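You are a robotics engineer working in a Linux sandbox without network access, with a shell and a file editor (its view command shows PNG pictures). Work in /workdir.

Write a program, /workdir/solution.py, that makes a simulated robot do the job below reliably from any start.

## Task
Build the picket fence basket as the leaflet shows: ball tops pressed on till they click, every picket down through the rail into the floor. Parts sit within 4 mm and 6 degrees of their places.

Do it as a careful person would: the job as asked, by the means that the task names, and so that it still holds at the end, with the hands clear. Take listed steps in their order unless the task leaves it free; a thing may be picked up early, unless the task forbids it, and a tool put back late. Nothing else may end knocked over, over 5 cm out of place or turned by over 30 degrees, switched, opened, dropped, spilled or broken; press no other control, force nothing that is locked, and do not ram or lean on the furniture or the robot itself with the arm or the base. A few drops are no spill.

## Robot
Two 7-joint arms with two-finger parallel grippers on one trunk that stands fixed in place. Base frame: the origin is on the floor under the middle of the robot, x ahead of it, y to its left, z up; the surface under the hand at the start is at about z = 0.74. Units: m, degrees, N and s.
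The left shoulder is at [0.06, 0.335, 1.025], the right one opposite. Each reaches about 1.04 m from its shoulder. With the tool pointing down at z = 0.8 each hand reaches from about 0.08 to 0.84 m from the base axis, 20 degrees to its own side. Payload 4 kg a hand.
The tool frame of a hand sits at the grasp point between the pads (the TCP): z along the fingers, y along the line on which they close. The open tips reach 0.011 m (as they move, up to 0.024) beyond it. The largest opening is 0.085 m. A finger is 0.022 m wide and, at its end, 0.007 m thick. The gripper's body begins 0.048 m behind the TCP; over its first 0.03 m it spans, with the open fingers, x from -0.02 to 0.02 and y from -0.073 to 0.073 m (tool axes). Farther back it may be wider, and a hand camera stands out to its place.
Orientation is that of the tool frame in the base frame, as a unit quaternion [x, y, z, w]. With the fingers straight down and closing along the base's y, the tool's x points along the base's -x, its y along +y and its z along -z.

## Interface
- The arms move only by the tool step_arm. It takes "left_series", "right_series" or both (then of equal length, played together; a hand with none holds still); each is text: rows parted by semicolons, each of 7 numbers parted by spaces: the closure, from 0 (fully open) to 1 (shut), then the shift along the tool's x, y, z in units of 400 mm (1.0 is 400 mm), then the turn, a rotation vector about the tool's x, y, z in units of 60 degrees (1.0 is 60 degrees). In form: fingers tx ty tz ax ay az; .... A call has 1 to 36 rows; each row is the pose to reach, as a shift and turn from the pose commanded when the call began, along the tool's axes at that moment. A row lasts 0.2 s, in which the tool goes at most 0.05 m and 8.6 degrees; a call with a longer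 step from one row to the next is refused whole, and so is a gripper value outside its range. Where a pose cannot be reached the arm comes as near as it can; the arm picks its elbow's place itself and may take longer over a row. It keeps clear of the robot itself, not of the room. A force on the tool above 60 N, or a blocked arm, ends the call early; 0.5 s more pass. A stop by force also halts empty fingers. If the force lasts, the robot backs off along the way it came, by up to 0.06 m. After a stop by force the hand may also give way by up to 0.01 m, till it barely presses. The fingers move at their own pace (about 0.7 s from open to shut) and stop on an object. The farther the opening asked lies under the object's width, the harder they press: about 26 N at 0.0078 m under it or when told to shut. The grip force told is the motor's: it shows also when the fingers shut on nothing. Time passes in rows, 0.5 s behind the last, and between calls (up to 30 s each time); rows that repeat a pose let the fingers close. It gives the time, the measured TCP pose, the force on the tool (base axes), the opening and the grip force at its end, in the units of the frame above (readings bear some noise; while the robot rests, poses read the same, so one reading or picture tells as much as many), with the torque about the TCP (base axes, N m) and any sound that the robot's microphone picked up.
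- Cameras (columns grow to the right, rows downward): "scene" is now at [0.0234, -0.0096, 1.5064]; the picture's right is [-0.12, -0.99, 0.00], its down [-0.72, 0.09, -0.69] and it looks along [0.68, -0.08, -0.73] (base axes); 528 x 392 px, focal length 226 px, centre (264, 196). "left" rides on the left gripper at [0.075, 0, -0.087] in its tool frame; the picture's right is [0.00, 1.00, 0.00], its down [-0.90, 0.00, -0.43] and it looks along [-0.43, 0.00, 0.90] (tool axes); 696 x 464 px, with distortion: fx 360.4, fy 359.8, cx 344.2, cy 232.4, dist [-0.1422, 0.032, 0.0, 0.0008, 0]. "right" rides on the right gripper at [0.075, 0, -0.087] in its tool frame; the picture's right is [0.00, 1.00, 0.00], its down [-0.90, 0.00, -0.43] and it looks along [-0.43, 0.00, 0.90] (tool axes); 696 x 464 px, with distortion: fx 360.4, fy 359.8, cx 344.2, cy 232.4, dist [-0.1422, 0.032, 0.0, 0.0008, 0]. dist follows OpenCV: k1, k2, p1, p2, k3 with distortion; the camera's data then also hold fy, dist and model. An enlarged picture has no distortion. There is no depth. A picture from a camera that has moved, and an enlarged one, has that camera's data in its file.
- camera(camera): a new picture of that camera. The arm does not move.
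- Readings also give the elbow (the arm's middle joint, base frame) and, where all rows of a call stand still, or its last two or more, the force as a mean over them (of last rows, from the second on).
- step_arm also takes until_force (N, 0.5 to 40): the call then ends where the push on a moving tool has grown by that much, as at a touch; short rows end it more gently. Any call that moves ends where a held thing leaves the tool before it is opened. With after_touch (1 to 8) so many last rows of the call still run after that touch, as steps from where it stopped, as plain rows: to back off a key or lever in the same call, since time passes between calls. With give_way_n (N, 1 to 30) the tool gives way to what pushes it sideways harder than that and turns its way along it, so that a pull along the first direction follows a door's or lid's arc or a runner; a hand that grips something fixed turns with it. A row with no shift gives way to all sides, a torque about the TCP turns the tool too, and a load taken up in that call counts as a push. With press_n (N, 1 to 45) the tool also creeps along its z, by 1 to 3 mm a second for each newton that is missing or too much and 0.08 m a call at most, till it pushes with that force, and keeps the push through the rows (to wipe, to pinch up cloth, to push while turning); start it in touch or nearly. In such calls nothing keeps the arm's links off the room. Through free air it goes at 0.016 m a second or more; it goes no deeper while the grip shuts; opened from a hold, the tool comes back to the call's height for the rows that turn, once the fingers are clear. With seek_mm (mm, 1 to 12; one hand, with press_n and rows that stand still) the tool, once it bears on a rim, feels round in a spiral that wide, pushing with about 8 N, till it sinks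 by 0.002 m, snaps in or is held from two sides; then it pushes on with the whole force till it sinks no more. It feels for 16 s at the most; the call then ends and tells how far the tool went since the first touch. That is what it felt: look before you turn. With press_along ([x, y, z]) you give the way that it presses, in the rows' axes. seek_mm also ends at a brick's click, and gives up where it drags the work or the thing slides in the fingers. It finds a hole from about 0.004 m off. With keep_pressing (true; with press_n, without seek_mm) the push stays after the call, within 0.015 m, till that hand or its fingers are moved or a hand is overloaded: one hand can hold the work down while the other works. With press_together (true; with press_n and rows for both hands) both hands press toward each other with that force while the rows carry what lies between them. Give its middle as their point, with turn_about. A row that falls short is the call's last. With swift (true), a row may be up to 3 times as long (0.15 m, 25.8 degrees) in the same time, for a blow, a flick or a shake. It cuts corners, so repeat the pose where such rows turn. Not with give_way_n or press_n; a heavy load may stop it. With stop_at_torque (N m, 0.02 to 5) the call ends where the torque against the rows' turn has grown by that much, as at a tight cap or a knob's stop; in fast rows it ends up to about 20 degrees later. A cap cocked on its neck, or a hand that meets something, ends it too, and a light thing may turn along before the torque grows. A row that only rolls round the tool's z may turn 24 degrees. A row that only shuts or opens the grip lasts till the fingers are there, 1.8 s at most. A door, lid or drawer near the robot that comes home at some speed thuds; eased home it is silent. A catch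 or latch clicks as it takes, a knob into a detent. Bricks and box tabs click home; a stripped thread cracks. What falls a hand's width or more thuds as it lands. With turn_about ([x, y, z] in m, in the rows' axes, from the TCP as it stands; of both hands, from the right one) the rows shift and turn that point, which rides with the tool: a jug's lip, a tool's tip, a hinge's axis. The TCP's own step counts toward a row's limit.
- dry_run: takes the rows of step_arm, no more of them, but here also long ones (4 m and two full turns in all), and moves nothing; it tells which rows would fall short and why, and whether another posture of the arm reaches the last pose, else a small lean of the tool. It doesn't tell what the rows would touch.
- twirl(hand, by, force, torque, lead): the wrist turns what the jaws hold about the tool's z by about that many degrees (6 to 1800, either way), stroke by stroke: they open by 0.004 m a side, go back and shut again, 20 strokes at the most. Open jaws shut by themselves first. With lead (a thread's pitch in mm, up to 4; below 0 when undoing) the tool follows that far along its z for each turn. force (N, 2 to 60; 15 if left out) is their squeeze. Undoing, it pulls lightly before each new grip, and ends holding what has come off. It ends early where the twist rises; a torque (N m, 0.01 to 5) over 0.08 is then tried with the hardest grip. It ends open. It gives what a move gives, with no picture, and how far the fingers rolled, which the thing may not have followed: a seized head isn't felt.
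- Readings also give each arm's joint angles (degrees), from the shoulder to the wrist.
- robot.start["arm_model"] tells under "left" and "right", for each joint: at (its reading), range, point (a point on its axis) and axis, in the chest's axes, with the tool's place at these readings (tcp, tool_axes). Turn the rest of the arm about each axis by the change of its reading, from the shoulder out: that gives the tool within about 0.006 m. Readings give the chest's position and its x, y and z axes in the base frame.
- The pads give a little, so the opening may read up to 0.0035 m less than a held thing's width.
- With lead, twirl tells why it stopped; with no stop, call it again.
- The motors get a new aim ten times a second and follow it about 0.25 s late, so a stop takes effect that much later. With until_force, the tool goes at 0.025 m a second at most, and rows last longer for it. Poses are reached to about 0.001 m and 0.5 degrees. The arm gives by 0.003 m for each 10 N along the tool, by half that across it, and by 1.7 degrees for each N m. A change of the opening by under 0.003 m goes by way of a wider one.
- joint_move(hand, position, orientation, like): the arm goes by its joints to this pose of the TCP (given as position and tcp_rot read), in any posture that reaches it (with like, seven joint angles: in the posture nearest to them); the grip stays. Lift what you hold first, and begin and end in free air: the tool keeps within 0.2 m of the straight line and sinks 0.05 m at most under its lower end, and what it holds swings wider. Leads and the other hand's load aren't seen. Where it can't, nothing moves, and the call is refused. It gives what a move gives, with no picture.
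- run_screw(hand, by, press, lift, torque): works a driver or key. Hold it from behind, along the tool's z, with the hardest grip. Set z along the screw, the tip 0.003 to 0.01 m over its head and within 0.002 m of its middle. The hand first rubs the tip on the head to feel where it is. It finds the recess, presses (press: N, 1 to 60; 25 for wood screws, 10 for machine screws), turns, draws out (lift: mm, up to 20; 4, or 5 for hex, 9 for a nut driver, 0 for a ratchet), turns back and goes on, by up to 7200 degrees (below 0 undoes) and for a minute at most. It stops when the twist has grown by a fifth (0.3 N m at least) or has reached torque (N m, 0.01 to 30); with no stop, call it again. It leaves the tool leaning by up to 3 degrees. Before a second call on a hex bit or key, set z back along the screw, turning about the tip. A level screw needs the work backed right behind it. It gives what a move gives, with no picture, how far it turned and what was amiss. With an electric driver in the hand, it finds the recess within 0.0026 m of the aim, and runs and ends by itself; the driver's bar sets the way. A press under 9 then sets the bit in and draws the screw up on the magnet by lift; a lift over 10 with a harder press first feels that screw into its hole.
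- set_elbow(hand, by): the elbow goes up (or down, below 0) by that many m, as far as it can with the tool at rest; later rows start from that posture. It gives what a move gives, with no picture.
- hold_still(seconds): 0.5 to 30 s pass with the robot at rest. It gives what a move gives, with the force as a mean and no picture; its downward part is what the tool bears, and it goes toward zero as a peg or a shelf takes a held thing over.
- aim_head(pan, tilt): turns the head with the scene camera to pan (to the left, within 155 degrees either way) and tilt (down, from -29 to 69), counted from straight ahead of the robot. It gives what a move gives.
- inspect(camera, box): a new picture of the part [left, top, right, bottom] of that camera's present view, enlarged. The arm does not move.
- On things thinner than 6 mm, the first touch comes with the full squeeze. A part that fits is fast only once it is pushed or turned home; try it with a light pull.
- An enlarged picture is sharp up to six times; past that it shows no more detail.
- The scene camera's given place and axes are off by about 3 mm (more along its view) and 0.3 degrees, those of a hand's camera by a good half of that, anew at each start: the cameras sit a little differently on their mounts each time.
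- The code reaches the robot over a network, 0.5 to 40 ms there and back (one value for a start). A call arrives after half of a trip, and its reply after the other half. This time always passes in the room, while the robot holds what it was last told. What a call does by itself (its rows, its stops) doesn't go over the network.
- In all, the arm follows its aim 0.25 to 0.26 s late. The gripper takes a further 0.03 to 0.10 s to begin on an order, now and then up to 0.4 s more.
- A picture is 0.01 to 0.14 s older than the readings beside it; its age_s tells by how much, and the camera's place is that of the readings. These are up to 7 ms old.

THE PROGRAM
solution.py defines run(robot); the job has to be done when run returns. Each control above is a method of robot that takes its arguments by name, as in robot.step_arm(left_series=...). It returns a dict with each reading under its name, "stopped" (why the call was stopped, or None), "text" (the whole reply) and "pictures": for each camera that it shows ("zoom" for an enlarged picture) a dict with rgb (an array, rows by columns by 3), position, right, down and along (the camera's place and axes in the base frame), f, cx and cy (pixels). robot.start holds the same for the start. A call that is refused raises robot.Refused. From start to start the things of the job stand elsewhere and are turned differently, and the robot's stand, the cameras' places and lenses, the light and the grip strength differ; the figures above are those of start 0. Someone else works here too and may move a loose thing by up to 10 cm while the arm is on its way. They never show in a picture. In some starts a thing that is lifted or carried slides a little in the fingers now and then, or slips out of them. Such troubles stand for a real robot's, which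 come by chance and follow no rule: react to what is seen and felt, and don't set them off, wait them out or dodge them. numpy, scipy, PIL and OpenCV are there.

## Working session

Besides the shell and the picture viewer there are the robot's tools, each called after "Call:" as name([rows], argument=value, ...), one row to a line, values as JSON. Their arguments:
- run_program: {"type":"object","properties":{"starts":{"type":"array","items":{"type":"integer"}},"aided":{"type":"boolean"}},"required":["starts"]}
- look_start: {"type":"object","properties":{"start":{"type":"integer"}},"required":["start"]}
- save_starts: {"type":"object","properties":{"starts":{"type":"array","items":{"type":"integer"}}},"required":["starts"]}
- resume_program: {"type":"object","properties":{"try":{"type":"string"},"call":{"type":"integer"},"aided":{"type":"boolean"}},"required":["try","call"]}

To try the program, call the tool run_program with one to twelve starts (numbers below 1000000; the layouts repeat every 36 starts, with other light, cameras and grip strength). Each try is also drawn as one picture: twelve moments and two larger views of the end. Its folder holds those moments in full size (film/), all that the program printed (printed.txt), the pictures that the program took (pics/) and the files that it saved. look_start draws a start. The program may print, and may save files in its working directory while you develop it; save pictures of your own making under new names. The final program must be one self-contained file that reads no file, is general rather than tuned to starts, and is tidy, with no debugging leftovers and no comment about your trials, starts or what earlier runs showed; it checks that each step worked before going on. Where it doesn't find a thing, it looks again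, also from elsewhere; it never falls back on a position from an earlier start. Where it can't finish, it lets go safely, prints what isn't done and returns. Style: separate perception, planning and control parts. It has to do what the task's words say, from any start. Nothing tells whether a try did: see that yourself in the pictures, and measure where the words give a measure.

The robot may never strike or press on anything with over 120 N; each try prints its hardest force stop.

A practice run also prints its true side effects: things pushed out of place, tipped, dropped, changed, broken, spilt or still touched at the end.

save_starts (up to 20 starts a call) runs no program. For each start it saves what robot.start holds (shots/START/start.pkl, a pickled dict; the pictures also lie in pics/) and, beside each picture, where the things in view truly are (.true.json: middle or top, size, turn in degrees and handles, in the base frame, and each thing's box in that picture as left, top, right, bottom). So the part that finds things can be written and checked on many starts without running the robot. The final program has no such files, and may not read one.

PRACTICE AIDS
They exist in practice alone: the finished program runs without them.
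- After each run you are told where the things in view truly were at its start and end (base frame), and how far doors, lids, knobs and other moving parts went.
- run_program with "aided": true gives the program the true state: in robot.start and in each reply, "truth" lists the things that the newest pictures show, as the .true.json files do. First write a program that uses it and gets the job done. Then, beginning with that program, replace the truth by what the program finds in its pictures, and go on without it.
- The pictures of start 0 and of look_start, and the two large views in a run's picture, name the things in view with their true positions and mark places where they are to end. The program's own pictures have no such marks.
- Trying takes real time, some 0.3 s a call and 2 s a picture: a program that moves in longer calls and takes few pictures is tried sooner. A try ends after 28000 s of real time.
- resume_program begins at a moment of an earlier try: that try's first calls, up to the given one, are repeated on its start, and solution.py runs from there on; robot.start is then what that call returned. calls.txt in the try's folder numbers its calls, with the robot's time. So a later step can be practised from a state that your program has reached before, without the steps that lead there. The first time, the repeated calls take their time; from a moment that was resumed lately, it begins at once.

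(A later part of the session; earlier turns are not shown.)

```bash
cd /workdir && cat src/55_grasp.py src/60_control.py
```

```text
OPENINGS = {POST: 0.034, BALL: 0.036, PICKET: 0.022, HEART: 0.024, RAIL: 0.040}
NARROWNESS = dict(zip(Relief.MARGINS, (24, 12, 4, 1.2, 0.3, 0)))


def pinch(point, yaw, pitch, depth):
    """A tool pose that has this point between the pads, this deep behind the fingertips."""
    return shift(point) @ tool_axes(yaw, pitch) @ shift(0, 0, depth - FINGERTIP)


def pinch_over(point, yaw, pitch, depth):
    """A pinch right over a point, with the fingertips' lower corners at its height."""
    drop = depth * np.cos(np.radians(pitch)) + 0.011 * abs(np.sin(np.radians(pitch)))
    return raised(pinch(point, yaw, pitch, depth), drop)


@cache
def grasps_for(shape):
    """Tool poses in a part's frame, each with a cost."""
    pitches = np.arange(-45, 46, 7.5)
    if shape is BALL:
        return [(pinch(0 * EZ, 0, pitch, depth), cost) for pitch in np.arange(-60, 61, 7.5)
                for depth, cost in ((0.009, 0), (0.005, 2))]
    if shape is RAIL:
        return [(pinch_over((x, y, -0.007), yaw + flip, pitch, 0.011), cost + abs(pitch) / 15)
                for x, y, yaw, cost in ((-0.064, 0, 90, 0), (0, 0.088, 0, 6)) for flip in (0, 180)
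                for pitch in (-30, -15, 0, 15, 30)]
    height = {POST: 0.066, PICKET: 0.1115, HEART: 0.134}[shape]
    return [(pinch_over(height * EZ, yaw, pitch, 0.012), 0) for pitch in pitches
            for yaw in ((90, -90) if shape is HEART else (90,))]


def like_poses(shape, pose):
    """The poses in which a part looks as in this one."""
    step = {POST: 15, BALL: 15, PICKET: 180, RAIL: 180, HEART: 360}[shape]
    return np.array([pose @ turn(angle * EZ) for angle in range(0, 360, step)])


def loaded_hand(shape, hold):
    """Points on the hand and on the part that it holds at this pose in the tool frame."""
    return np.concatenate([hand_points(OPENINGS[shape]), carry(hold, shape_points(shape, 0.005))])


@dataclass
class Stance:
    """A way for one hand to hold a part at a pose."""
    side: str
    pose: np.ndarray
    grasp: np.ndarray
    cost: float
    roll: float

    @property
    def tool(self):
        return self.pose @ self.grasp


def stances(arms, relief, shape, pose):
    """The stances that are clear and in reach, by hand and grasp."""
    found, poses = defaultdict(list), like_poses(shape, pose)
    for number, (grasp, grasp_cost) in enumerate(grasps_for(shape)):
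        body, clear = loaded_hand(shape, inverse(grasp))[::3], []
        for like, tool in zip(poses, poses @ grasp):
            lean = 180 - tilt_of(tool)
            if lean < 63 and abs(axis(tool, 1)[2]) < 0.12:
                margin = relief.clearance(tool, hand_points(OPENINGS[shape]))
                if margin:
                    hover = raised(tool, max(relief.lift(tool, body), 0.06))
                    clear.append((like, tool, hover, grasp_cost + NARROWNESS[margin] + (lean / 25) ** 2))
        for arm in arms if clear else ():
            likes, tools, hovers, costs = map(np.array, zip(*clear))
            costs = costs + np.maximum(arm.strain(tools), arm.strain(hovers))
            for like, cost, roll in zip(likes, costs, arm.joints(tools)[:, 6]):
                if np.isfinite(cost) and arm.serves(origin(like)):
                    found[arm.side, number].append(Stance(arm.side, like, grasp, cost, roll))
    return found


@dataclass
class Transfer:
    cost: float
    pick: Stance = None
    put: Stance = None


def best_transfer(picks, puts):
    pairs = ((pick.cost + put.cost + abs(pick.roll - put.roll) / 120, pick, put)
             for key in picks if key in puts for pick in picks[key] for put in puts[key])
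    return Transfer(*min(pairs, key=lambda pair: pair[0], default=(np.inf,)))


def viewpoints(arm, relief, start, target, distance, yaws, slant_cost=0.05):
    """Free poses from which a hand sees the target, best first. yaws: pairs of a yaw and its cost."""
    options = [(viewing_pose(target, yaw, pitch, distance, off_axis), cost + slant_cost * abs(pitch - off_axis))
               for yaw, cost in yaws for pitch in range(-36, 37, 12) for off_axis in (12, 18)]
    poses, costs = map(np.array, zip(*options))
    poses = np.array([relief.hover(pose, hand_points(FULL_OPENING)[::3]) for pose in poses])
    costs = costs + arm.strain(poses) + np.abs(arm.joints(poses)[:, 6] - arm.joints(start)[6]) / 120
    return [poses[i] for i in np.argsort(costs) if np.isfinite(costs[i])]


def pusher_pose(ball_foot, heading):
    """A picket that leans back from a standing ball top, with its foot against the collar."""
    return shift(ball_foot) @ turn(heading * EZ) @ shift(-COLLAR_RADIUS - PICKET.thickness / 2, 0, 0.003) @ turn(-16 * EY)


def free_pushes(relief, ball):
    """Headings and lengths by which a ball top can slide on its level without meeting anything."""
    foot = origin(ball) * (1, 1, 0) + relief.height_at(origin(ball)) * EZ
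    rim = edge_circle(0 * EZ, BALL_RADIUS + 0.003, 1, count=24)[:, 0]
    for heading in yaw_of(relief.kit) + np.arange(0, 360, 7.5):
        for length in np.arange(0.01, 0.2, 0.01):
            end = foot + length * axis(turn(heading * EZ), 0)
            if np.abs(relief.height_at(end + rim) - foot[2]).max() > 0.002:
                break
            yield foot, heading, length, end


def room_to_pinch(arms, relief, foot):
    """The widest margin with which a hand can take a ball top that stands here."""
    tools = np.array([pinch(foot - BALL.foot * EZ, yaw + yaw_of(relief.kit), pitch, 0.009)
                      for yaw in range(0, 360, 30) for pitch in (-30, -15, 0, 15, 30)])
    in_reach = np.any([(arm.strain(tools) < 4) & arm.serves(foot) for arm in arms], 0)
    return max((relief.clearance(tool, hand_points(OPENINGS[BALL])[::2]) for tool in tools[in_reach]), default=0)


@dataclass
class Stroke:
    cost: float
    side: str
    number: int
    start: np.ndarray
    end: np.ndarray


def strokes(arms, relief, ball):
    """Strokes with a held picket that push a ball top to where a hand can take it, best first."""
    found, tip = [], shape_points(PICKET, 0.003)
    for foot, heading, length, end in free_pushes(relief, ball):
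        run_up = shift(-0.010 * axis(turn(heading * EZ), 0)) @ pusher_pose(foot, heading)
        track = np.array([shift(way) @ run_up for way in
                          spread(0 * EX, origin(pusher_pose(end, heading)) - origin(run_up), 0.012)])
        slack = min(relief.clearance(raised(pose, 0.005), tip) for pose in track)
        room = slack and room_to_pinch(arms, relief, end)
        if room < 0.004:
            continue
        for (number, (grasp, _)), flip in itertools.product(list(enumerate(grasps_for(PICKET)))[4:9], (0, 180)):
            pickets = track @ turn(flip * EZ)
            tools = pickets @ grasp
            margin = min(relief.clearance(tool, hand_points(PICKET.thickness)[::2]) for tool in tools[::2])
            for arm in [arm for arm in arms if margin and all(map(arm.serves, origin(tools)))]:
                cost = (NARROWNESS[room] + NARROWNESS[slack] + NARROWNESS[margin] + length / 0.03
                        + arm.strain(np.concatenate([tools, raised(tools, 0.18)])).max())
                found.append(Stroke(cost, arm.side, number, pickets[0], pickets[-1]))
    return sorted((stroke for stroke in found if np.isfinite(stroke.cost)), key=lambda stroke: stroke.cost)


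# ----------------------------------------------------------------------------------------------
# Control
# ----------------------------------------------------------------------------------------------

class Camera:
    def __init__(self, robot, name, hand=None):
        self.robot, self.name, self.hand = robot, name, hand
        self.seat, self.gain, self.offset = np.zeros(6), np.ones(3), np.zeros(3)
        self.last = View(robot.start["pictures"][name])
        if hand:
            self.offset = self.last.eye - carry(hand.pose, CAMERA_PLACE)
            self.mount = inverse(hand.pose) @ self.last.told

    def develop(self, picture):
        return View(picture, self.seat, self.gain, self.offset)

    def picture(self):
        self.last = self.develop(self.robot.camera(camera=self.name)["pictures"][self.name])
        return self.last

    def zoom(self, points, margin):
        """An enlarged picture of these points and a margin round them."""
        pose = self.hand.pose @ self.mount if self.hand else self.last.told
        around = np.reshape(points, (-1, 1, 3)) + margin * np.concatenate([pose[:3, :2].T, -pose[:3, :2].T])
        pixels, size = self.last.project(around.reshape(-1, 3), pose), self.last.size
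        extent = size * np.clip(np.max(np.ptp(pixels, axis=0) / size), 1 / 6, 0.9)
        corner = np.clip((pixels.min(0) + pixels.max(0) - extent) / 2, 0, size - extent)
        box = [int(value) for value in (*corner, *(corner + extent))]
        return self.develop(self.robot.inspect(camera=self.name, box=box)["pictures"]["zoom"])


class Hand:
    """One arm with its gripper. aim is the pose last commanded, pose the one last measured."""

    def __init__(self, robot, side):
        self.robot, self.side = robot, side
        chest = shift(robot.start["chest position"])
        self.arm = Arm(side, robot.start["arm_model"][side], chest)
        self.read(robot.start)
        self.aim, self.opening = self.pose, FULL_OPENING
        self.part = self.hold = None
        self.camera = Camera(robot, side, self)

    def read(self, reply):
        self.pose = shift(reply[f"{self.side}_position"])
        self.pose[:3, :3] = Rotation.from_quat(reply[f"{self.side}_tcp_rot"]).as_matrix()
        self.width, self.force = reply[f"{self.side}_grip_width"], np.array(reply[f"{self.side}_ft_force"])
        self.joints, self.elbow = np.array(reply[f"{self.side}_joint angles"]), np.array(reply[f"{self.side}_elbow"])
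        self.stopped, self.report = reply["stopped"], reply["text"]

    def follow(self, path, **guards):
        """Goes along poses that lie a row apart. Tells whether it got to their end with no stop."""
        path = list(path)
        while path:
            rows, start = [], self.aim
            while path and len(rows) < 36 and gap(start, path[0])[1] < 160:
                self.aim = path.pop(0)
                step = inverse(start) @ self.aim
                rows.append([1 - self.opening / FULL_OPENING, *origin(step) / 0.4, *turn_of(step) / 60])
            series = "; ".join(" ".join(f"{value:.5f}" for value in row) for row in rows)
            self.read(self.robot.step_arm(**{f"{self.side}_series": series}, **guards))
            distance, angle = gap(self.pose, self.aim)
            if self.stopped or distance > 0.012 or angle > 4 or "out of reach" in self.report:
                self.aim = self.pose
                return False
        return True

    def go(self, pose, step=ROW_SHIFT, settle=0, **guards):
        return self.follow(straight_path(self.aim, pose, step) + [pose] * settle, **guards)

    def set_opening(self, opening):
        self.opening = opening
        self.follow([self.aim])

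    def settle(self):
        """Waits till the arm has caught up with its aim."""
        for _ in range(3):
            if gap(self.pose, self.aim)[0] > 0.0012:
                self.follow([self.aim] * 2)

    def swing_to(self, pose, posture):
        """Goes to a pose in free air by the joints, ending in this posture."""
        self.read(self.robot.joint_move(hand=self.side, position=origin(pose).tolist(), like=posture.tolist(),
                                        orientation=Rotation.from_matrix(pose[:3, :3]).as_quat().tolist()))
        self.aim = self.pose if self.stopped else pose
```

```bash
cd /workdir && cat src/70_job.py dev/debug.py dev/sum.sh dev/build.sh
```

```text
# ----------------------------------------------------------------------------------------------
# The job
# ----------------------------------------------------------------------------------------------

@dataclass(eq=False)
class Part:
    shape: Shape
    pose: np.ndarray
    colour: str = ""
    place: "Place" = None


@dataclass(eq=False)
class Place:
    """Where a part goes, in the kit's frame. mouths: the heights over it at which it must find a hole."""
    shape: Shape
    pose: np.ndarray
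    mouths: tuple
    colour: str = ""

    def __str__(self):
        x, y, _ = origin(self.pose) * 1000
        return f"{self.colour} {self.shape.name} at ({x:.0f}, {y:.0f}) mm of the floor".strip()


def leaflet_places():
    return ([Place(POST, shift(x, y, POST_SEAT), (-POST_SEAT,)) for x, y in HOLES]
            + [Place(RAIL, shift(0, 0, RAIL_SEAT), (POST_SEAT + POST.top - RAIL_SEAT,))]
            + [Place(BALL, shift(x, y, BALL_SEAT), (POST_SEAT + POST.top - BALL_SEAT - BALL.foot,)) for x, y in HOLES]
            + [Place(HEART if colour == "red" else PICKET, shift(x, y, PICKET_SEAT) @ turn(angle * EZ),
                     (RAIL_SEAT + RAIL_THICKNESS - PICKET_SEAT, -PICKET_SEAT), colour)
               for colour, x, y, angle in PICKET_PLACES])


WIDTHS = {POST: 0.018, BALL: 0.024, PICKET: 0.005, HEART: 0.006, RAIL: 0.024}


class Job:
    def __init__(self, robot):
        self.robot = robot
        self.hands = {side: Hand(robot, side) for side in SIDES}
        self.arms = [hand.arm for hand in self.hands.values()]
        self.head = Camera(robot, "scene")
        self.kit = self.leaflet = self.busy = None
        self.parts = []

    def relief(self, *without):
        return Relief(self.kit, self.leaflet, [(part.shape, part.pose) for part in self.parts if part not in without])

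    def loose(self, shape, colour=""):
        return [part for part in self.parts if part.shape is shape and part.colour == colour and not part.place]

    def travel(self, hand, pose, relief=None):
        if self.busy not in (None, hand):
            self.park()
        self.busy = hand
        relief = relief or self.relief(hand.part)
        points = loaded_hand(hand.part.shape, hand.hold) if hand.part else hand_points(max(hand.opening, round(hand.width, 2)))
        path = self.find_route(hand, relief, pose, points)
        if not hand.follow(path + path[-1:] * 2):
            raise Setback("the arm was stopped on its way")
        hand.settle()

    def find_route(self, hand, relief, pose, points):
        arm = hand.arm
        for path in routes(arm, relief, hand.aim, pose, points):
            if arm.can_follow(hand.joints, path + straight_path(path[-1], raised(pose, -0.04))):
                return path
        top = raised(relief.hover(hand.aim, points), 0.04)
        hand.go(top, 0.03)
        for path in routes(arm, relief, top, pose, points):
            posture = arm.posture_for(hand.joints, top, path + straight_path(path[-1], pose))
            if posture is not None:
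                log("REPOSTURE")
                hand.swing_to(top, posture)
                return path
        raise Setback("no path")

    def park(self):
        hand = self.busy
        if hand:
            self.travel(hand, hand.arm.rest)
            if np.abs(hand.joints - hand.arm.joints(hand.arm.rest)).max() > 30:
                hand.swing_to(hand.arm.rest, hand.arm.joints(hand.arm.rest))
        self.busy = None

    def look(self, hand, target, distance, yaws, slant_cost=0.05):
        relief = self.relief()
        poses = viewpoints(hand.arm, relief, hand.aim, target, distance, yaws, slant_cost)
        if not poses:
            raise Setback("no viewpoint")
        hand.opening = FULL_OPENING
        self.travel(hand, poses[0], relief)

    def survey(self):
        bench = find_kit(self.head.last)
        for hand in self.hands.values():
            hand.arm.bench = bench
            hand.go(raised(hand.aim, max(1.05 - origin(hand.aim)[2], 0)))
            hand.swing_to(hand.arm.rest, hand.arm.joints(hand.arm.rest))
        self.robot.aim_head(pan=0, tilt=55)
        view = self.head.picture()
        self.kit = find_kit(view)
        self.head.gain = colour_gain(view, self.kit)
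        self.leaflet = find_leaflet(view, self.kit)
        self.parts = [Part(HEART, self.kit @ shift(socket)) for socket in PICKET_SOCKETS + POST_SOCKETS]
        views = {"scene": [self.head.zoom(carry(self.kit, [(x, y, 0) for x, y in HOLES]), 0.03)]}
        for side, hand in self.hands.items():
            views[side] = []
            for yaw in (180, 110, 40):
                self.look(hand, origin(self.kit), 0.29,
                          [(SIDES[side] * (yaw + off), abs(off) / 10) for off in range(-30, 31, 15)])
                view = hand.camera.picture()
                if not views[side]:
                    self.kit, _ = fit_outline([view], self.kit, floor_outline, [0.02, 0.02, 0, 0, 0, 3],
                                              (0.016, 0.008, 0.004, 0.002))
                    hand.camera.gain = colour_gain(view, self.kit)
                views[side].append(view)
        self.kit, seats, used = calibrate(views, self.kit)
        for camera in (self.head, *(hand.camera for hand in self.hands.values())):
            camera.seat = seats[camera.name]
        log("kit", mm(origin(self.kit)), yaw_of(self.kit), used)
        self.park()
        self.leaflet = find_leaflet(self.head.picture(), self.kit)
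        sockets = [self.kit @ shift(socket) for socket in PICKET_SOCKETS]
        colours = picket_colours([self.head.zoom(origin(np.array(sockets)) + 0.1 * EZ, 0.05)], sockets)
        log(colours)
        self.parts = ([Part(POST, self.kit @ shift(socket)) for socket in POST_SOCKETS]
                      + [Part(RAIL, self.kit @ shift(RAIL_REST))]
                      + [Part(HEART if colour == "red" else PICKET, pose, colour) for pose, colour in zip(sockets, colours)])
        self.find_balls()

    def nearest_hand(self, point):
        lean = 0.06 * SIDES[self.busy.side] if self.busy else 0
        return self.hands["left" if point[1] - origin(self.kit)[1] / 2 + lean > 0 else "right"]

    def search_views(self):
        self.park()
        yield [self.head.zoom(carry(self.kit, [(x, y + dy, 0) for x in (-0.3, 0.25) for dy in (-0.3, 0.3)]), 0)
               for y in (-0.25, 0.25)]
        for x, y in ((-0.005, -0.25), (-0.095, -0.25), (0.09, -0.25), (-0.08, 0.26), (0.08, 0), (0.08, 0.3), (-0.15, 0)):
            target = carry(self.kit, (x, y, MAT_Z))
            hand = self.nearest_hand(target)
            self.look(hand, target, 0.35, [(yaw_of(self.kit) + yaw, 0 if yaw % 180 == 90 else 3) for yaw in range(0, 360, 45)], 0)
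            yield [hand.camera.picture()]

    def find_balls(self):
        for views in self.search_views():
            spots = [spot for view in views for spot in spot_balls(view, self.kit, self.leaflet)]
            for place, share in sorted(spots, key=lambda spot: (spot[1] < 0.5, -spot[0][1])):
                balls = [part for part in self.parts if part.shape is BALL]
                if len(balls) < 4 and all(np.linalg.norm(origin(ball.pose) - place) > 0.028 for ball in balls):
                    pose = self.examine_ball(place)
                    log("spot", mm(place), share, None if pose is None else (mm(carry(inverse(self.kit), origin(pose))), tilt_of(pose)))
                    if pose is not None and all(gap(ball.pose, pose)[0] > 0.015 for ball in balls):
                        self.parts.append(Part(BALL, pose))
            if sum(part.shape is BALL for part in self.parts) == 4:
                return
        raise Setback("not all ball tops found")

    def examine_ball(self, place):
        hand = self.nearest_hand(place)
        self.look(hand, place, 0.28, [(yaw, 0) for yaw in range(0, 360, 30)], 0.2)
        views = [hand.camera.zoom(place, 0.035)]
        pose = measure_ball(views, place)
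        if pose is None:
            return None
        self.travel(hand, shift(0.06 * np.sign(hand.arm.shoulder[1] - place[1]) * axis(self.kit, 1)) @ hand.aim)
        views.append(hand.camera.zoom(origin(pose), 0.035))
        return measure_ball(views, origin(pose))

    def pick(self, part, stance):
        hand = self.hands[stance.side]
        hand.opening = OPENINGS[part.shape]
        self.travel(hand, raised(stance.tool, 0.05))
        dump("over", self.state(hand, part), hand.camera.picture() and None)
        tool = stance.tool
        if part.shape is BALL:
            seen = measure_ball([hand.camera.zoom(origin(part.pose), 0.035)], origin(part.pose))
            log("ball again", None if seen is None else (mm(origin(seen) - origin(part.pose)), tilt_of(seen)))
        if not hand.go(tool, 0.005, settle=1, until_force=6):
            hand.go(raised(hand.aim, 0.03), 0.01)
            raise Setback("the hand met something on its way down")
        hand.set_opening(0)
        if not -0.004 < hand.width - WIDTHS[part.shape] < 0.002:
            hand.set_opening(OPENINGS[part.shape])
            raise Setback("the grip missed")
        hand.part, hand.hold = part, inverse(stance.grasp)
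        hand.hold[[0, 2], 3] += origin(inverse(hand.pose) @ tool)[[0, 2]]
        if not hand.go(raised(tool, 0.03), 0.01):
            raise Setback("stopped lifting")
        return hand

    def state(self, hand, part):
        return dict(kit=self.kit, side=hand.side, pose=hand.pose, hold=hand.hold, shape=part.shape.name, part=part.pose,
                    truth=SPY.truth, width=hand.width, parts=[(p.shape.name, p.pose, p.colour) for p in self.parts],
                    cams={c.name: (c.seat, c.gain, c.offset) for c in (self.head, hand.camera)})

    def put(self, hand, pose, mouths):
        part = hand.part
        tool = pose @ inverse(hand.hold)
        over = raised(tool, mouths[0] + 0.012)
        self.travel(hand, over)
        if not hand.go(over, 0.01, settle=1):
            raise Setback("stopped over the place")
        points = carry(hand.pose @ hand.hold, shape_points(part.shape, 0.005))
        dump("held", self.state(hand, part), hand.camera.zoom(points, 0.01) and None, self.head.zoom(points, 0.01) and None)
        path = []
        for mouth in mouths:
            path += straight_path(path[-1] if path else over, raised(tool, mouth + 0.004), 0.005)
            path += straight_path(path[-1], raised(tool, max(mouth - 0.006, 0)), 0.002)
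        path += straight_path(path[-1], raised(tool, -0.008), 0.002)
        hand.follow(path, until_force=16 if part.shape is BALL and mouths[0] else 6)
        short = origin(hand.pose)[2] - origin(tool)[2]
        log("PUT", part.shape.name, "short", mm(origin(hand.pose) - origin(tool)), "snap" in hand.report)
        if short > 0.004:
            raise RuntimeError("blocked")
        self.release(hand, pose)

    def release(self, hand, pose):
        part = hand.part
        hand.set_opening(OPENINGS[part.shape])
        part.pose, hand.part = pose, None
        hand.go(raised(hand.aim, 0.05), 0.015, settle=1)
        dump("left", self.state(hand, part), hand.camera.picture() and None)

    def choose(self, parts, poses):
        options = []
        for part in parts:
            relief = self.relief(part)
            picks = stances(self.arms, relief, part.shape, part.pose)
            for pose in poses:
                puts = stances(self.arms, relief, part.shape, pose)
                for side in SIDES:
                    transfer = best_transfer({key: picks[key] for key in picks if key[0] == side}, puts)
                    change = 0 if self.busy is self.hands[side] else 1
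                    across = max(-SIDES[side] * carry(inverse(self.kit), origin(part.pose))[1], 0) / 0.1
                    options.append((transfer.cost + change + across, part, transfer))
        cost, part, transfer = min(options, key=lambda option: option[0])
        log("choose", part.shape.name, part.colour, mm(origin(part.pose)), "%.1f" % transfer.cost)
        return part, transfer

    def spare_spots(self):
        spots = [self.kit @ shift(-0.15, y, MAT_Z - BALL.foot) for y in (-0.035, 0.035, 0.0, -0.07, 0.07)]
        return sorted(spots, key=lambda spot: -min(0.06, *(gap(spot, ball.pose)[0] for ball in self.loose(BALL))))[:2]

    def push_out(self, ball):
        relief = self.relief(ball)
        picks = {picket: stances(self.arms, self.relief(picket), PICKET, picket.pose)
                 for picket in self.parts if picket.shape is PICKET and not picket.place}
        options = [(stroke.cost + pick.cost + abs(pick.roll - roll) / 120, stroke, picket, pick)
                   for stroke in strokes(self.arms, relief, ball.pose)[:30]
                   for roll in [self.hands[stroke.side].arm.joints(stroke.start @ grasps_for(PICKET)[stroke.number][0])[6]]
                   for picket in picks for pick in picks[picket].get((stroke.side, stroke.number), ())]
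        if not options:
            raise Setback("no stroke")
        _, stroke, picket, pick = min(options, key=lambda option: option[0])
        log("stroke", stroke.cost, mm(origin(stroke.end) - origin(stroke.start)))
        hand = self.pick(picket, pick)
        start, end = (pose @ inverse(hand.hold) for pose in (stroke.start, stroke.end))
        self.travel(hand, start)
        hand.go(raised(start, 0.05), 0.015)
        if hand.go(start, 0.005, until_force=3):
            hand.go(end, 0.005, until_force=3)
            ball.pose = shift(origin(hand.aim) - origin(start) - 0.01 * unit(origin(end) - origin(start))) @ ball.pose
            hand.go(shift(-0.008 * unit(origin(end) - origin(start))) @ hand.aim, 0.005)
        self.put(hand, pick.pose, (0.023,))
        pose = self.examine_ball(origin(ball.pose))
        log("pushed", mm(origin(pose) - origin(ball.pose)), tilt_of(pose))
        ball.pose = pose

    def gather_balls(self):
        built = [(place.shape, self.kit @ place.pose) for place in leaflet_places() if place.shape in (POST, RAIL, BALL)]
        for ball in self.loose(BALL):
            others = [(part.shape, part.pose) for part in self.parts if part is not ball and part.shape not in (POST, RAIL)]
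            later = Relief(self.kit, self.leaflet, built + others)
            cost = min((stance.cost for found in stances(self.arms, later, BALL, ball.pose).values() for stance in found), default=np.inf)
            by_rail = np.linalg.norm(carry(inverse(self.loose(RAIL)[0].pose), origin(ball.pose)) - (-RAIL_HALF[0], 0, 0)) < 0.06
            log("gather", mm(origin(ball.pose)), cost, by_rail)
            if cost > 5 or by_rail or tilt_of(ball.pose) > 20:
                self.stage_ball(ball)

    def stage_ball(self, ball):
        for _ in range(3):
            _, transfer = self.choose([ball], self.spare_spots())
            if transfer.cost < 20:
                break
            self.push_out(ball)
        self.put(self.pick(ball, transfer.pick), transfer.put.pose, (0,))

    def build(self):
        self.survey()
        self.gather_balls()
        for place in leaflet_places():
            log("=====", place)
            part, transfer = self.choose(self.loose(place.shape, place.colour), [self.kit @ place.pose])
            if place.shape is BALL and transfer.cost > 20:
                self.stage_ball(part)
                part, transfer = self.choose([part], [self.kit @ place.pose])
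            self.put(self.pick(part, transfer.pick), transfer.put.pose, place.mouths)
            part.place = place
        self.park()
        self.head.zoom(carry(self.kit, [(x, y, 0.05) for x, y in HOLES]), 0.07)


def run(robot):
    Job(robot).build()


# ---- development wrapper ----
import builtins as _b, time as _t, pickle as _p, traceback as _tb
np.set_printoptions(suppress=True, linewidth=220, precision=4)
_log = open('log.txt', 'w')
def log(*a): _b.print(*a, file=_log, flush=True)
def mm(v): return np.round(np.asarray(v) * 1000, 1)
_STD = ('time_s', 'left_', 'right_', 'chest', 'head', 'left joints', 'right joints')
class _Spy:
    def __init__(s, robot): s._r = robot; s.n = 0; s.truth = robot.start.get('truth'); s.last = robot.start; s.t0 = _t.time()
    def __getattr__(s, name):
        f = getattr(s._r, name)
        if name in ('start', 'Refused'): return f
        def call(**kw):
            try: r = f(**kw)
            except s._r.Refused as e:
                s.n += 1; log('  #%d REFUSED' % s.n, name, e); raise
            s.n += 1
            if 'truth' in r: s.truth = r['truth']
            side = kw.get('hand') or ('left' if 'left_series' in kw else 'right' if 'right_series' in kw else None)
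            if side and side + '_position' in r:
                s.last = r
                rows = kw.get(side + '_series', '').count(';') + 1
                log('  #%d %.0fs/%.0fs %s %s%d' % (s.n, r['time_s'], _t.time() - s.t0, side[0], name[:1], rows), mm(r[side + '_position']), 'e', mm(r[side + '_position'] - origin(JOB.hands[side].aim)) if name == 'step_arm' else '', 'F', r[side + '_ft_force'], 'w%.1f' % (r[side + '_grip_width'] * 1000),
                    'q', np.round(r[side + '_joint angles']).astype(int), {k: v for k, v in kw.items() if k in ('until_force', 'press_n', 'seek_mm')} or '',
                    ' | '.join(l[:150] for l in r['text'].split('\n') if not l.startswith(_STD)))
                for h in _HOOKS: h(side, r)
            elif name in ('camera', 'inspect'): log('  #%d' % s.n, name, kw)
            else: log('  #%d' % s.n, name, kw)
            return r
        return call
_HOOKS = []
def dump(name, *things):
    _p.dump(things, open('%03d_%s.pkl' % (SPY.n, name), 'wb'))
_run = run
def run(robot):
    global SPY
    SPY = _Spy(robot)
    try: _run(SPY)
    except Exception: log(_tb.format_exc()); _b.print(_tb.format_exc()[-100:])
def print(*a):
    log('PRINT', *a); _b.print(*a)
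_init = Job.__init__
def _job_init(self, robot):
    global JOB
    JOB = self; _init(self, robot)
Job.__init__ = _job_init
def _track(side, r):
    hand = JOB.hands[side]
    if hand.part and r.get('truth'):
        pose = shift(r[side + '_position']); pose[:3, :3] = Rotation.from_quat(r[side + '_tcp_rot']).as_matrix()
        s = hand.part.shape; c = carry(pose @ hand.hold, (s.foot + s.top) / 2 * EZ)
        t = min(r['truth'], key=lambda t: np.linalg.norm(t['centre'] - c) + (0 if s.name.split()[-1] in t['name'] else 1))
        log('        TRUE', t['name'], np.round(pose[:3, :3].T @ (t['centre'] - c) * 1000, 1), 'tilt', t['tilt'], 'yaw', t['yaw'])
_HOOKS.append(_track)
#!/bin/bash
# short summary of runs: sum.sh 012
for d in /workdir/runs/$1_start*; do echo "## $(basename $d)"; grep -h "${2:-PUT\|Error\|Setback\|REPOST\|leant\|REFUSED\|PRINT\|pushed\|stroke\|out of reach\|left the}" $d/log.txt | cut -c1-${3:-150}; done
#!/bin/bash
# usage: build.sh [extra files...]
cd /workdir; cat src/*.py "$@" > solution.py; python -c "import ast;ast.parse(open('solution.py').read())" && wc -l solution.py
```

```bash
cd /workdir && dev/sum.sh 012; cat dev/lib.py; ls runs; ls runs/012_start0* | head -60
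```

```text
## 012_start0
PUT ball top short [-0.5 -0.7 -1.8] False
stroke 4.166666666666667 [-0. 90.  0.]
PUT picket short [-1.5 -3.7 24.1] False
    raise RuntimeError("blocked")
RuntimeError: blocked
## 012_start12
REPOSTURE
REPOSTURE
PUT ball top short [-0.1  0.5  0.6] False
PUT post short [-0.4 -0.8 -0.1] False
PUT post short [ 0.2 -0.4 -0.2] False
PUT post short [-0.9  0.6  1.1] False
PUT post short [-0.  -0.2  0.1] False
PUT rail short [ 0.8 -0.8 -0.1] False
PUT ball top short [-1.   0.9 -3.9] True
PUT ball top short [-0.5 -0.  -0.3] True
PUT ball top short [ 1.8 -0.1 -4.4] True
PUT ball top short [ 0.9  0.2 -1.3] True
PUT picket short [ 1.4 -1.   0.2] False
PUT picket short [-0.2  1.1  0.1] False
PUT picket short [ 0.1 -0.1  3.3] False
PUT picket short [-1.1  0.6  2.9] False
PUT picket short [ 0.4 -0.7 -0.4] False
PUT picket short [ 0.7 -0.5 -0.1] False
PUT picket short [-0.4  0.5 -0. ] False
PUT picket short [ 0.1  0.1 -0. ] False
PUT picket short [-0.2  0.5  0.1] False
PUT heart picket short [-0.5 -0.2  0.1] False
## 012_start20
REPOSTURE
stroke 3.317819152503228 [  0.1 -90.    0. ]
PUT picket short [ 0.4 -0.4 19.2] False
    raise RuntimeError("blocked")
RuntimeError: blocked
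import glob,sys
sys.path.insert(0,'/workdir/dev')
for _f in sorted(glob.glob('/workdir/src/*.py')): exec(compile(open(_f).read(),_f,'exec'))
from u import load,shots,ortho
import pickle,json,time
np.set_printoptions(suppress=True,linewidth=200,precision=3)
def true_kit(s):
    T=[t for f in glob.glob(f'/workdir/shots/{s%36}/pics/*.true.json') for t in json.load(open(f))['things'] if t['name']=='fence rail'][0]
    return shift(T['centre'][0]-.02,T['centre'][1]-.25,.772)
def tile(ims,n,f='/workdir/dev/a.png'):
    H=max(i.shape[0] for i in ims);W=max(i.shape[1] for i in ims);o=[]
    for i in ims:
        c=np.zeros((H,W,3),'u1');c[:i.shape[0],:i.shape[1]]=i;o.append(c)
    while len(o)%n:o.append(o[0]*0)
    cv2.imwrite(f,np.vstack([np.hstack(o[i:i+n]) for i in range(0,len(o),n)]))
def runpics(run):
    "call number -> picture file"
    calls=[int(l.split()[0]) for l in open(run+'/calls.txt') if l.split()[-1] in('camera','inspect')]
    fs=sorted([f for f in glob.glob(run+'/pics/*.png') if '/000_' not in f],key=lambda f:int(f.split('/')[-1].split('_')[0]))
    return dict(zip(calls,fs))
def draw(v,pts,col=(0,255,0),im=None):
    if im is None: im=np.clip(v.rgb[:,:,::-1],0,255).astype('u1').copy()
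    for u in v.project(pts):
        if abs(u).max()<5000: cv2.circle(im,(int(u[0]*16),int(u[1]*16)),14,col,-1,cv2.LINE_AA,4)
    return im
def mm(v): return np.round(np.asarray(v)*1000,1)
003_start9
004_start0
005_start0
006_start0
007_start0
008_start2
009_start1
009_start11
009_start12
009_start15
009_start20
009_start27
009_start29
009_start30
009_start31
009_start4
009_start7
009_start8
010_start12
010_start9
011_start0
011_start12
011_start20
012_start0
012_start12
012_start20
085_over.pkl
093_held.pkl
097_left.pkl
106_over.pkl
124_held.pkl
calls.txt
film
film.png
log.txt
pics
printed.txt
solution.py
```

```bash
cd /workdir && grep -n "gather" runs/012_start0*/log.txt | head; sed -n '/gather/,$p' runs/012_start0*/log.txt | cut -c1-230 | head -120
```

```text
82:gather [385.3 143.  757.2] 6.655024367910788 False
113:gather [485.4  78.1 767.3] 1.5599999999999987 False
114:gather [ 434.5 -107.5  767.5] 0.3 False
115:gather [ 589.6 -225.6  768. ] inf False
170:    self.gather_balls()
172:  File "solution.py", line 1337, in gather_balls
gather [385.3 143.  757.2] 6.655024367910788 False
choose ball top  [385.3 143.  757.2] 9.0
  #76 116s/149s r s9 [ 458.7 -463.  1080. ] e [-1.3 -3.   0. ] F [-0.7, 0.0, 0.1] w85.1 q [-49  20 -44  82  14  84  45]  
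  #77 117s/151s r s2 [ 458.7 -462.9 1079.7] e [-1.3 -2.9 -0.3] F [-0.6, 0.0, 0.0] w85.1 q [-49  20 -44  82  14  84  45]  
  #78 118s/152s r s2 [ 458.7 -462.9 1079.8] e [-1.3 -2.9 -0.2] F [0.3, 0.3, -1.0] w85.1 q [-49  20 -44  82  14  84  45]  
  #79 119s/152s r s2 [ 458.7 -462.9 1079.8] e [-1.3 -2.9 -0.2] F [-0.3, -0.5, -0.5] w85.1 q [-49  20 -44  82  14  84  45]  
  #80 127s/159s l s36 [379.6 143.9 825.4] e [-0.8  0.9 -0.2] F [0.1, -0.4, 0.6] w36.1 q [  2  34 -49 130  71  37  74]  
  #81 128s/160s l s2 [379.7 144.1 825.7] e [-0.7  1.1  0.1] F [-0.6, 0.2, -0.5] w36.1 q [  2  34 -49 130  71  37  74]  
  #82 129s/161s l s2 [379.6 144.1 825.7] e [-0.8  1.1  0.1] F [-0.2, -0.1, -0.1] w36.1 q [  2  34 -49 130  71  37  74]  
  #83 130s/162s l s2 [379.6 144.1 825.7] e [-0.8  1.1  0.1] F [0.9, -0.8, 0.0] w36.1 q [  2  34 -49 130  71  37  74]  
  #84 131s/163s l s2 [379.6 144.1 825.7] e [-0.8  1.1  0.1] F [-0.6, 1.3, -0.6] w36.1 q [  2  34 -49 130  71  37  74]  
  #85 camera {'camera': 'left'}
  #86 inspect {'camera': 'left', 'box': [229, 135, 455, 285]}
ball again (array([0.2, 0.2, 1.7]), np.float64(0.0))
  #87 135s/170s l s12 [380.4 142.7 776. ] e [-0.  -0.3  0.4] F [1.0, -0.5, -0.3] w36.1 q [  8  41 -41 132  88  35  58] {'until_force': 6} 
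  #88 136s/171s l s1 [380.4 142.7 776. ] e [-0.  -0.3  0.4] F [-0.1, 0.4, 0.6] w22.9 q [  8  41 -41 132  88  35  58]  
  #89 137s/173s l s4 [380.  143.6 806. ] e [-0.4  0.6  0.4] F [-0.3, -0.1, 0.1] w22.9 q [  5  36 -45 131  77  35  68]  
        TRUE ball top [-193.9 -369.5   69.3] tilt 0 yaw 97.0
  #90 141s/178s l s12 [445.1 -23.5 808.3] e [-0.9 -0.2  0.4] F [0.1, 0.4, -0.2] w22.9 q [ 30  52 -39  88  51  64  48]  
        TRUE ball top [  48.7 -245.7    6.1] tilt 0 yaw 97.0
  #91 142s/179s l s2 [445.  -23.6 801.8] e [-1.  -0.3 -0.1] F [-0.4, 0.2, -1.0] w22.9 q [ 30  52 -38  88  52  63  48]  
        TRUE ball top [  46.9 -245.7   -0.1] tilt 0 yaw 97.0
  #92 inspect {'camera': 'left', 'box': [238, 210, 451, 353]}
  #93 inspect {'camera': 'scene', 'box': [225, 178, 313, 243]}
  #94 144s/187s l s10 [445.5 -24.  788.1] e [-0.5 -0.7  6.2] F [-0.2, -0.1, 0.5] w22.9 q [ 30  54 -37  88  52  62  47] {'until_force': 6} stopped in row 10 (left hand): the force on the tool changed by as much as was asked; the co
        TRUE ball top [  42.8 -245.2  -13.3] tilt 0 yaw 97.0
PUT ball top short [-0.5 -0.7 -1.8] False
  #95 145s/189s l s1 [445.5 -24.  788.1] e [0. 0. 0.] F [0.7, -0.3, 0.1] w37.0 q [ 30  54 -37  88  52  61  47]  
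        TRUE ball top [  43.  -245.1  -13.3] tilt 0 yaw 97.0
  #96 147s/190s l s5 [445.8 -25.2 838.3] e [ 0.3 -1.2  0.2] F [-0.7, 0.1, 0.5] w37.0 q [ 29  49 -40  86  49  66  51]  
  #97 camera {'camera': 'left'}
gather [485.4  78.1 767.3] 1.5599999999999987 False
gather [ 434.5 -107.5  767.5] 0.3 False
gather [ 589.6 -225.6  768. ] inf False
choose ball top  [ 589.6 -225.6  768. ] inf
stroke 4.166666666666667 [-0. 90.  0.]
  #98 158s/208s l s18 [ 458.4  459.7 1080. ] e [-1.6  1.8  0. ] F [-0.5, 0.7, 0.5] w37.0 q [-38  17 -27  82   8  83  51]  
  #99 159s/210s l s2 [ 458.4  459.5 1080. ] e [-1.6  1.6  0. ] F [-0.7, -1.2, -0.7] w37.0 q [-38  17 -27  82   8  83  51]  
  #100 160s/210s l s2 [ 458.4  459.5 1080. ] e [-1.6  1.6  0. ] F [0.3, -0.1, -0.1] w37.0 q [-38  17 -27  82   8  83  51]  
  #101 161s/211s l s2 [ 458.4  459.5 1080. ] e [-1.6  1.6  0. ] F [0.1, -0.7, 0.0] w37.0 q [-38  17 -27  82   8  83  51]  
  #102 164s/215s r s12 [ 458.1 -193.3  934.8] e [-1.5 -3.5 -2.8] F [0.3, 0.3, 0.1] w21.6 q [-16  32 -53  99  28  63  44]  
  #103 165s/216s r s2 [ 458.1 -193.5  935. ] e [-1.5 -3.7 -2.6] F [0.3, 0.6, 0.2] w21.6 q [-16  32 -53  99  28  63  44]  
  #104 166s/216s r s2 [ 458.1 -193.5  935. ] e [-1.5 -3.7 -2.6] F [0.8, 0.0, 0.3] w21.6 q [-16  32 -53  99  28  63  44]  
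  #105 167s/218s r s2 [ 458.1 -193.5  935. ] e [-1.5 -3.7 -2.6] F [1.0, 0.3, 0.0] w21.6 q [-16  32 -53  99  28  63  44]  
  #106 camera {'camera': 'right'}
  #107 170s/222s r s12 [ 457.5 -193.   886.3] e [-2.1 -3.2 -1.3] F [0.4, 1.0, 0.3] w21.6 q [-14  36 -49 104  32  56  41] {'until_force': 6} 
  #108 171s/224s r s1 [ 458.  -193.   886.3] e [-1.6 -3.2 -1.3] F [1.1, 0.0, 0.1] w5.3 q [-14  35 -49 104  32  56  41]  
  #109 172s/228s r s4 [ 457.  -193.2  917.2] e [-2.6 -3.4 -0.4] F [0.1, 0.0, -0.6] w4.8 q [-16  33 -52 101  30  61  43]  
        TRUE fence picket [0.2 0.4 0. ] tilt 0 yaw -90.0
  #110 177s/235s r s20 [ 585.8 -289.8  926.7] e [-0.7 -5.2  0. ] F [-0.3, -0.1, -0.4] w4.8 q [-24  40 -34  80   6  64  -6]  
        TRUE fence picket [ 0.1 -0.2  0.1] tilt 16 yaw -180.0
  #111 178s/236s r s2 [ 585.8 -289.8  926.7] e [-0.7 -5.2  0. ] F [0.0, 0.0, -0.6] w4.8 q [-24  40 -34  80   6  64  -6]  
        TRUE fence picket [ 0.1 -0.2  0.1] tilt 16 yaw -180.0
  #112 179s/238s r s2 [ 585.8 -289.8  926.7] e [-0.7 -5.2  0. ] F [-0.6, -0.5, -1.1] w4.8 q [-24  40 -34  80   6  64  -6]  
        TRUE fence picket [ 0.1 -0.2  0.1] tilt 16 yaw -180.0
  #113 180s/239s r s2 [ 585.8 -289.8  926.7] e [-0.7 -5.2  0. ] F [-1.0, 0.7, -0.5] w4.8 q [-24  40 -34  80   6  64  -6]  
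        TRUE fence picket [ 0.1 -0.2  0.1] tilt 16 yaw -180.0
  #114 181s/240s r s1 [ 585.6 -289.3  933.6] e [-0.9 -4.7 -0.5] F [0.9, 0.2, -0.8] w4.8 q [-24  40 -34  79   6  65  -6]  
        TRUE fence picket [ 0.3  0.2 -0.2] tilt 16 yaw -180.0
  #115 184s/244s r s11 [ 584.2 -288.5  882.7] e [-2.3 -3.9 -1.4] F [0.0, 0.2, 0.5] w4.8 q [-23  43 -32  84   7  58  -5] {'until_force': 3} 
        TRUE fence picket [ 0.8  0.  -0. ] tilt 16 yaw -180.0
  #116 188s/256s r s18 [ 585.4 -197.5  882.8] e [-1.  -2.9 -1.3] F [0.6, 1.0, 0.0] w4.8 q [-13  43 -32  83   7  55 -15] {'until_force': 3} 
        TRUE fence picket [ 0.5 -0.1  0.1] tilt 16 yaw -180.0
  #117 189s/258s r s2 [ 584.3 -205.5  882.8] e [-2.1 -2.9 -1.3] F [0.3, 0.4, -0.1] w4.8 q [-14  43 -32  84   7  55 -14]  
        TRUE fence picket [ 0.6 -0.1  0.1] tilt 16 yaw -180.0
  #118 194s/266s r s20 [ 457.5 -197.4  927.4] e [-2.1 -4.4  0.1] F [-0.4, -0.3, 0.6] w4.8 q [-16  32 -51 100  28  62  45]  
        TRUE fence picket [ 0.3 -0.2  0.2] tilt 0 yaw -90.0
  #119 194s/268s r s2 [ 457.6 -197.4  927.4] e [-2.  -4.4  0.1] F [0.0, -0.2, 1.0] w4.8 q [-16  32 -51 100  28  62  45]  
        TRUE fence picket [ 0.3 -0.3  0.3] tilt 0 yaw -90.0
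  #120 195s/270s r s2 [ 457.6 -197.4  927.4] e [-2.  -4.4  0.1] F [1.3, -0.4, -0.3] w4.8 q [-16  32 -51 100  28  62  45]  
        TRUE fence picket [ 0.3 -0.3  0.3] tilt 0 yaw -90.0
  #121 196s/271s r s2 [ 457.6 -197.4  927.4] e [-2.  -4.4  0.1] F [-0.2, -0.3, 0.0] w4.8 q [-16  32 -51 100  28  62  45]  
        TRUE fence picket [ 0.3 -0.3  0.3] tilt 0 yaw -90.0
  #122 197s/272s r s2 [ 458.  -197.3  921.2] e [-1.6 -4.3 -0.1] F [-0.8, -0.2, 0.3] w4.8 q [-16  32 -51 101  28  61  45]  
        TRUE fence picket [0.2 0.3 0. ] tilt 0 yaw -90.0
  #123 inspect {'camera': 'right', 'box': [180, 151, 505, 367]}
  #124 inspect {'camera': 'scene', 'box': [276, 162, 364, 228]}
  #125 199s/278s r s21 [ 458.1 -196.7  910.4] e [-1.5 -3.7 32.1] F [-0.1, -0.5, 1.2] w4.8 q [-15  34 -51 102  30  59  43] {'until_force': 6} stopped in row 7 (right hand): the force on the tool changed by as much as was asked; the
        TRUE fence picket [0.7 0.3 0.2] tilt 0 yaw -90.0
PUT picket short [-1.5 -3.7 24.1] False
Traceback (most recent call last):
  File "solution.py", line 1403, in run
    try: _run(SPY)
         ~~~~^^^^^
  File "solution.py", line 1363, in run
    Job(robot).build()
    ~~~~~~~~~~~~~~~~^^
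  File "solution.py", line 1349, in build
    self.gather_balls()
    ~~~~~~~~~~~~~~~~~^^
  File "solution.py", line 1337, in gather_balls
    self.stage_ball(ball)
    ~~~~~~~~~~~~~~~^^^^^^
  File "solution.py", line 1344, in stage_ball
    self.push_out(ball)
    ~~~~~~~~~~~~~^^^^^^
  File "solution.py", line 1323, in push_out
    self.put(hand, pick.pose, (0.023,))
    ~~~~~~~~^^^^^^^^^^^^^^^^^^^^^^^^^^^
  File "solution.py", line 1273, in put
    raise RuntimeError("blocked")
RuntimeError: blocked
```

```bash
cd /workdir && sed -n '/^stroke/,$p' runs/012_start20/log.txt | cut -c1-330 | head -60
```

```text
stroke 3.317819152503228 [  0.1 -90.    0. ]
  #56 107s/146s r s23 [ 572.9 -207.9  938.7] e [-0.1  0.5  0.6] F [-0.5, 0.4, 0.2] w22.5 q [ 23  35  18  80 -13  67 -72]  
  #57 108s/148s r s5 [ 589.7 -205.1  937.8] e [-0.2  0.1  0.4] F [0.0, -1.1, -0.7] w22.5 q [ 26  38  24  75 -15  70 -92]  
  #58 camera {'camera': 'right'}
  #59 111s/152s r s12 [ 590.  -206.1  887.2] e [ 0.1 -0.9 -0.2] F [0.0, 1.3, 0.4] w22.5 q [ 26  41  23  80 -17  63 -90] {'until_force': 6} 
  #60 112s/154s r s1 [ 589.8 -205.   887.5] e [-0.1  0.2  0.1] F [-0.1, 0.2, 0.7] w4.8 q [ 26  41  23  80 -17  63 -90]  
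  #61 114s/157s r s4 [ 589.4 -205.9  917.3] e [-0.5 -0.7 -0.1] F [-0.3, -0.6, 0.2] w4.8 q [ 26  39  23  77 -16  67 -91]  
        TRUE fence picket [-1.1 -0.6 17.7] tilt 0 yaw -90.0
  #62 119s/164s r s24 [449.2 -54.7 928.3] e [-1.   0.9  0.6] F [0.3, -0.2, 0.3] w4.8 q [ 46  36   5  80   9  75 -44]  
        TRUE fence picket [-1.4  0.2 19. ] tilt 16 yaw 0.0
  #63 120s/164s r s2 [449.2 -54.7 928.4] e [-1.   0.9  0.7] F [-0.9, 1.5, -0.9] w4.8 q [ 46  36   5  80   9  75 -44]  
        TRUE fence picket [-0.4  0.2 19.1] tilt 16 yaw 0.0
  #64 121s/166s r s2 [449.2 -54.8 928.5] e [-1.   0.8  0.8] F [-0.3, 0.0, -0.3] w4.8 q [ 46  36   5  80   9  75 -44]  
        TRUE fence picket [-0.4  0.  19.1] tilt 16 yaw 0.0
  #65 122s/167s r s2 [449.2 -54.8 928.5] e [-1.   0.8  0.8] F [-0.1, 0.9, -0.8] w4.8 q [ 46  36   5  80   9  75 -44]  
        TRUE fence picket [-0.4  0.  19.1] tilt 16 yaw 0.0
  #66 122s/168s r s1 [449.4 -55.3 936.2] e [-0.8  0.3  1. ] F [-0.7, -0.7, -0.7] w4.8 q [ 45  36   5  80   9  76 -44]  
        TRUE fence picket [-0.6 -0.6 19.7] tilt 16 yaw 0.0
  #67 125s/174s r s11 [449.7 -55.6 901.5] e [-0.5  0.  16.3] F [0.0, -0.3, 0.6] w4.8 q [ 45  38   5  82  10  71 -45] {'until_force': 3} stopped in row 9 (right hand): the force on the tool changed by as much as was asked; the commanded pose now lies on the row's line, as far along as t
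        TRUE fence picket [-0.9  0.2 19.2] tilt 16 yaw 0.0
  #68 130s/183s r s24 [ 590.4 -205.   928.8] e [0.5 0.  0.3] F [0.4, -0.1, 0.1] w4.8 q [ 26  38  23  76 -15  69 -92]  
        TRUE fence picket [-0.5 -0.5 19.2] tilt 0 yaw -90.0
  #69 131s/185s r s2 [ 590.  -205.3  921.8] e [ 0.1 -0.3 -0.7] F [0.1, 0.8, 0.1] w4.8 q [ 26  38  23  77 -15  68 -92]  
        TRUE fence picket [-0.8  0.1 19.2] tilt 0 yaw -90.0
  #70 inspect {'camera': 'right', 'box': [183, 154, 505, 369]}
  #71 inspect {'camera': 'scene', 'box': [283, 129, 371, 195]}
  #72 134s/192s r s21 [ 590.3 -205.4  906.7] e [ 0.4 -0.4 27.2] F [-0.7, 0.1, 0.5] w4.8 q [ 26  39  22  78 -15  65 -91] {'until_force': 6} stopped in row 11 (right hand): the force on the tool changed by as much as was asked; the commanded pose now lies on the row's line, as far along as 
        TRUE fence picket [-0.9  0.4 19.1] tilt 0 yaw -90.0
PUT picket short [ 0.4 -0.4 19.2] False
Traceback (most recent call last):
  File "solution.py", line 1403, in run
    try: _run(SPY)
         ~~~~^^^^^
  File "solution.py", line 1363, in run
    Job(robot).build()
    ~~~~~~~~~~~~~~~~^^
  File "solution.py", line 1349, in build
    self.gather_balls()
    ~~~~~~~~~~~~~~~~~^^
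  File "solution.py", line 1337, in gather_balls
    self.stage_ball(ball)
    ~~~~~~~~~~~~~~~^^^^^^
  File "solution.py", line 1344, in stage_ball
    self.push_out(ball)
    ~~~~~~~~~~~~~^^^^^^
  File "solution.py", line 1323, in push_out
    self.put(hand, pick.pose, (0.023,))
    ~~~~~~~~^^^^^^^^^^^^^^^^^^^^^^^^^^^
  File "solution.py", line 1273, in put
    raise RuntimeError("blocked")
RuntimeError: blocked
```

```bash
cd /workdir && grep -B1 "^PUT" runs/012_start12/log.txt | cut -c1-120 | grep -v "^--"; grep "heard\|snap" runs/012_start12/log.txt | cut -c1-60,130-400
```

```text
        TRUE ball top [ -3.9 203.    7.1] tilt 0 yaw 122.0
PUT ball top short [-0.1  0.5  0.6] False
        TRUE fence post [-0.9  0.7  0.2] tilt 0 yaw -107.0
PUT post short [-0.4 -0.8 -0.1] False
        TRUE fence post [-1.1 -0.3  0.1] tilt 0 yaw -105.0
PUT post short [ 0.2 -0.4 -0.2] False
        TRUE fence post [-0.1 -0.3  1.4] tilt 0 yaw -133.0
PUT post short [-0.9  0.6  1.1] False
        TRUE fence post [ 0.4 -0.6  0.4] tilt 0 yaw -90.0
PUT post short [-0.  -0.2  0.1] False
        TRUE fence rail [-0.1  0.1  0.5] tilt 0 yaw -90.0
PUT rail short [ 0.8 -0.8 -0.1] False
        TRUE ball top [-0.6  0.1 -3.6] tilt 0 yaw 159.0
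PUT ball top short [-1.   0.9 -3.9] True
        TRUE ball top [151.4 -88.8   1. ] tilt 0 yaw 159.0
PUT ball top short [-0.5 -0.  -0.3] True
        TRUE ball top [ 89.9 -90.7  -5. ] tilt 1 yaw 159.0
PUT ball top short [ 1.8 -0.1 -4.4] True
        TRUE ball top [166.8 137.1  -2. ] tilt 0 yaw 159.0
PUT ball top short [ 0.9  0.2 -1.3] True
        TRUE fence picket [0.8 0.  0.2] tilt 0 yaw 0.0
PUT picket short [ 1.4 -1.   0.2] False
        TRUE fence picket [1.2 0.  0.7] tilt 0 yaw -180.0
PUT picket short [-0.2  1.1  0.1] False
        TRUE fence picket [-0.7  0.4  3.5] tilt 0 yaw -90.0
PUT picket short [ 0.1 -0.1  3.3] False
        TRUE fence picket [ 0.7 -0.1  3.2] tilt 0 yaw -180.0
PUT picket short [-1.1  0.6  2.9] False
        TRUE fence picket [-0.9 -0.2 -0.1] tilt 0 yaw 0.0
PUT picket short [ 0.4 -0.7 -0.4] False
        TRUE fence picket [0.6 0.1 0.5] tilt 0 yaw -90.0
PUT picket short [ 0.7 -0.5 -0.1] False
        TRUE fence picket [0.8 0.  0.5] tilt 0 yaw -90.0
PUT picket short [-0.4  0.5 -0. ] False
        TRUE fence picket [ 0.4 -0.2  0.3] tilt 0 yaw -90.0
PUT picket short [ 0.1  0.1 -0. ] False
        TRUE fence picket [ 0.2 -0.3  0.4] tilt 0 yaw -90.0
PUT picket short [-0.2  0.5  0.1] False
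        TRUE heart picket [ 0.6 -0.3 -0.1] tilt 0 yaw -90.0
PUT heart picket short [-0.5 -0.2  0.1] False
  #209 327s/454s l s15 [613.   -8.  890.8] e [-1.   0.9  4.1ce': 16} heard: snap
  #227 353s/489s l s15 [613.6 167.4 895.4] e [-0.5 -0.   7.7force': 16} heard: snap
  #251 392s/534s r s15 [490.  -10.3 893. ] e [ 1.8 -0.1  3.6orce': 16} heard: snap
  #271 418s/569s r s15 [486.5 167.8 895.1] e [0.9 0.2 6.7] Fe': 16} heard: snap
```

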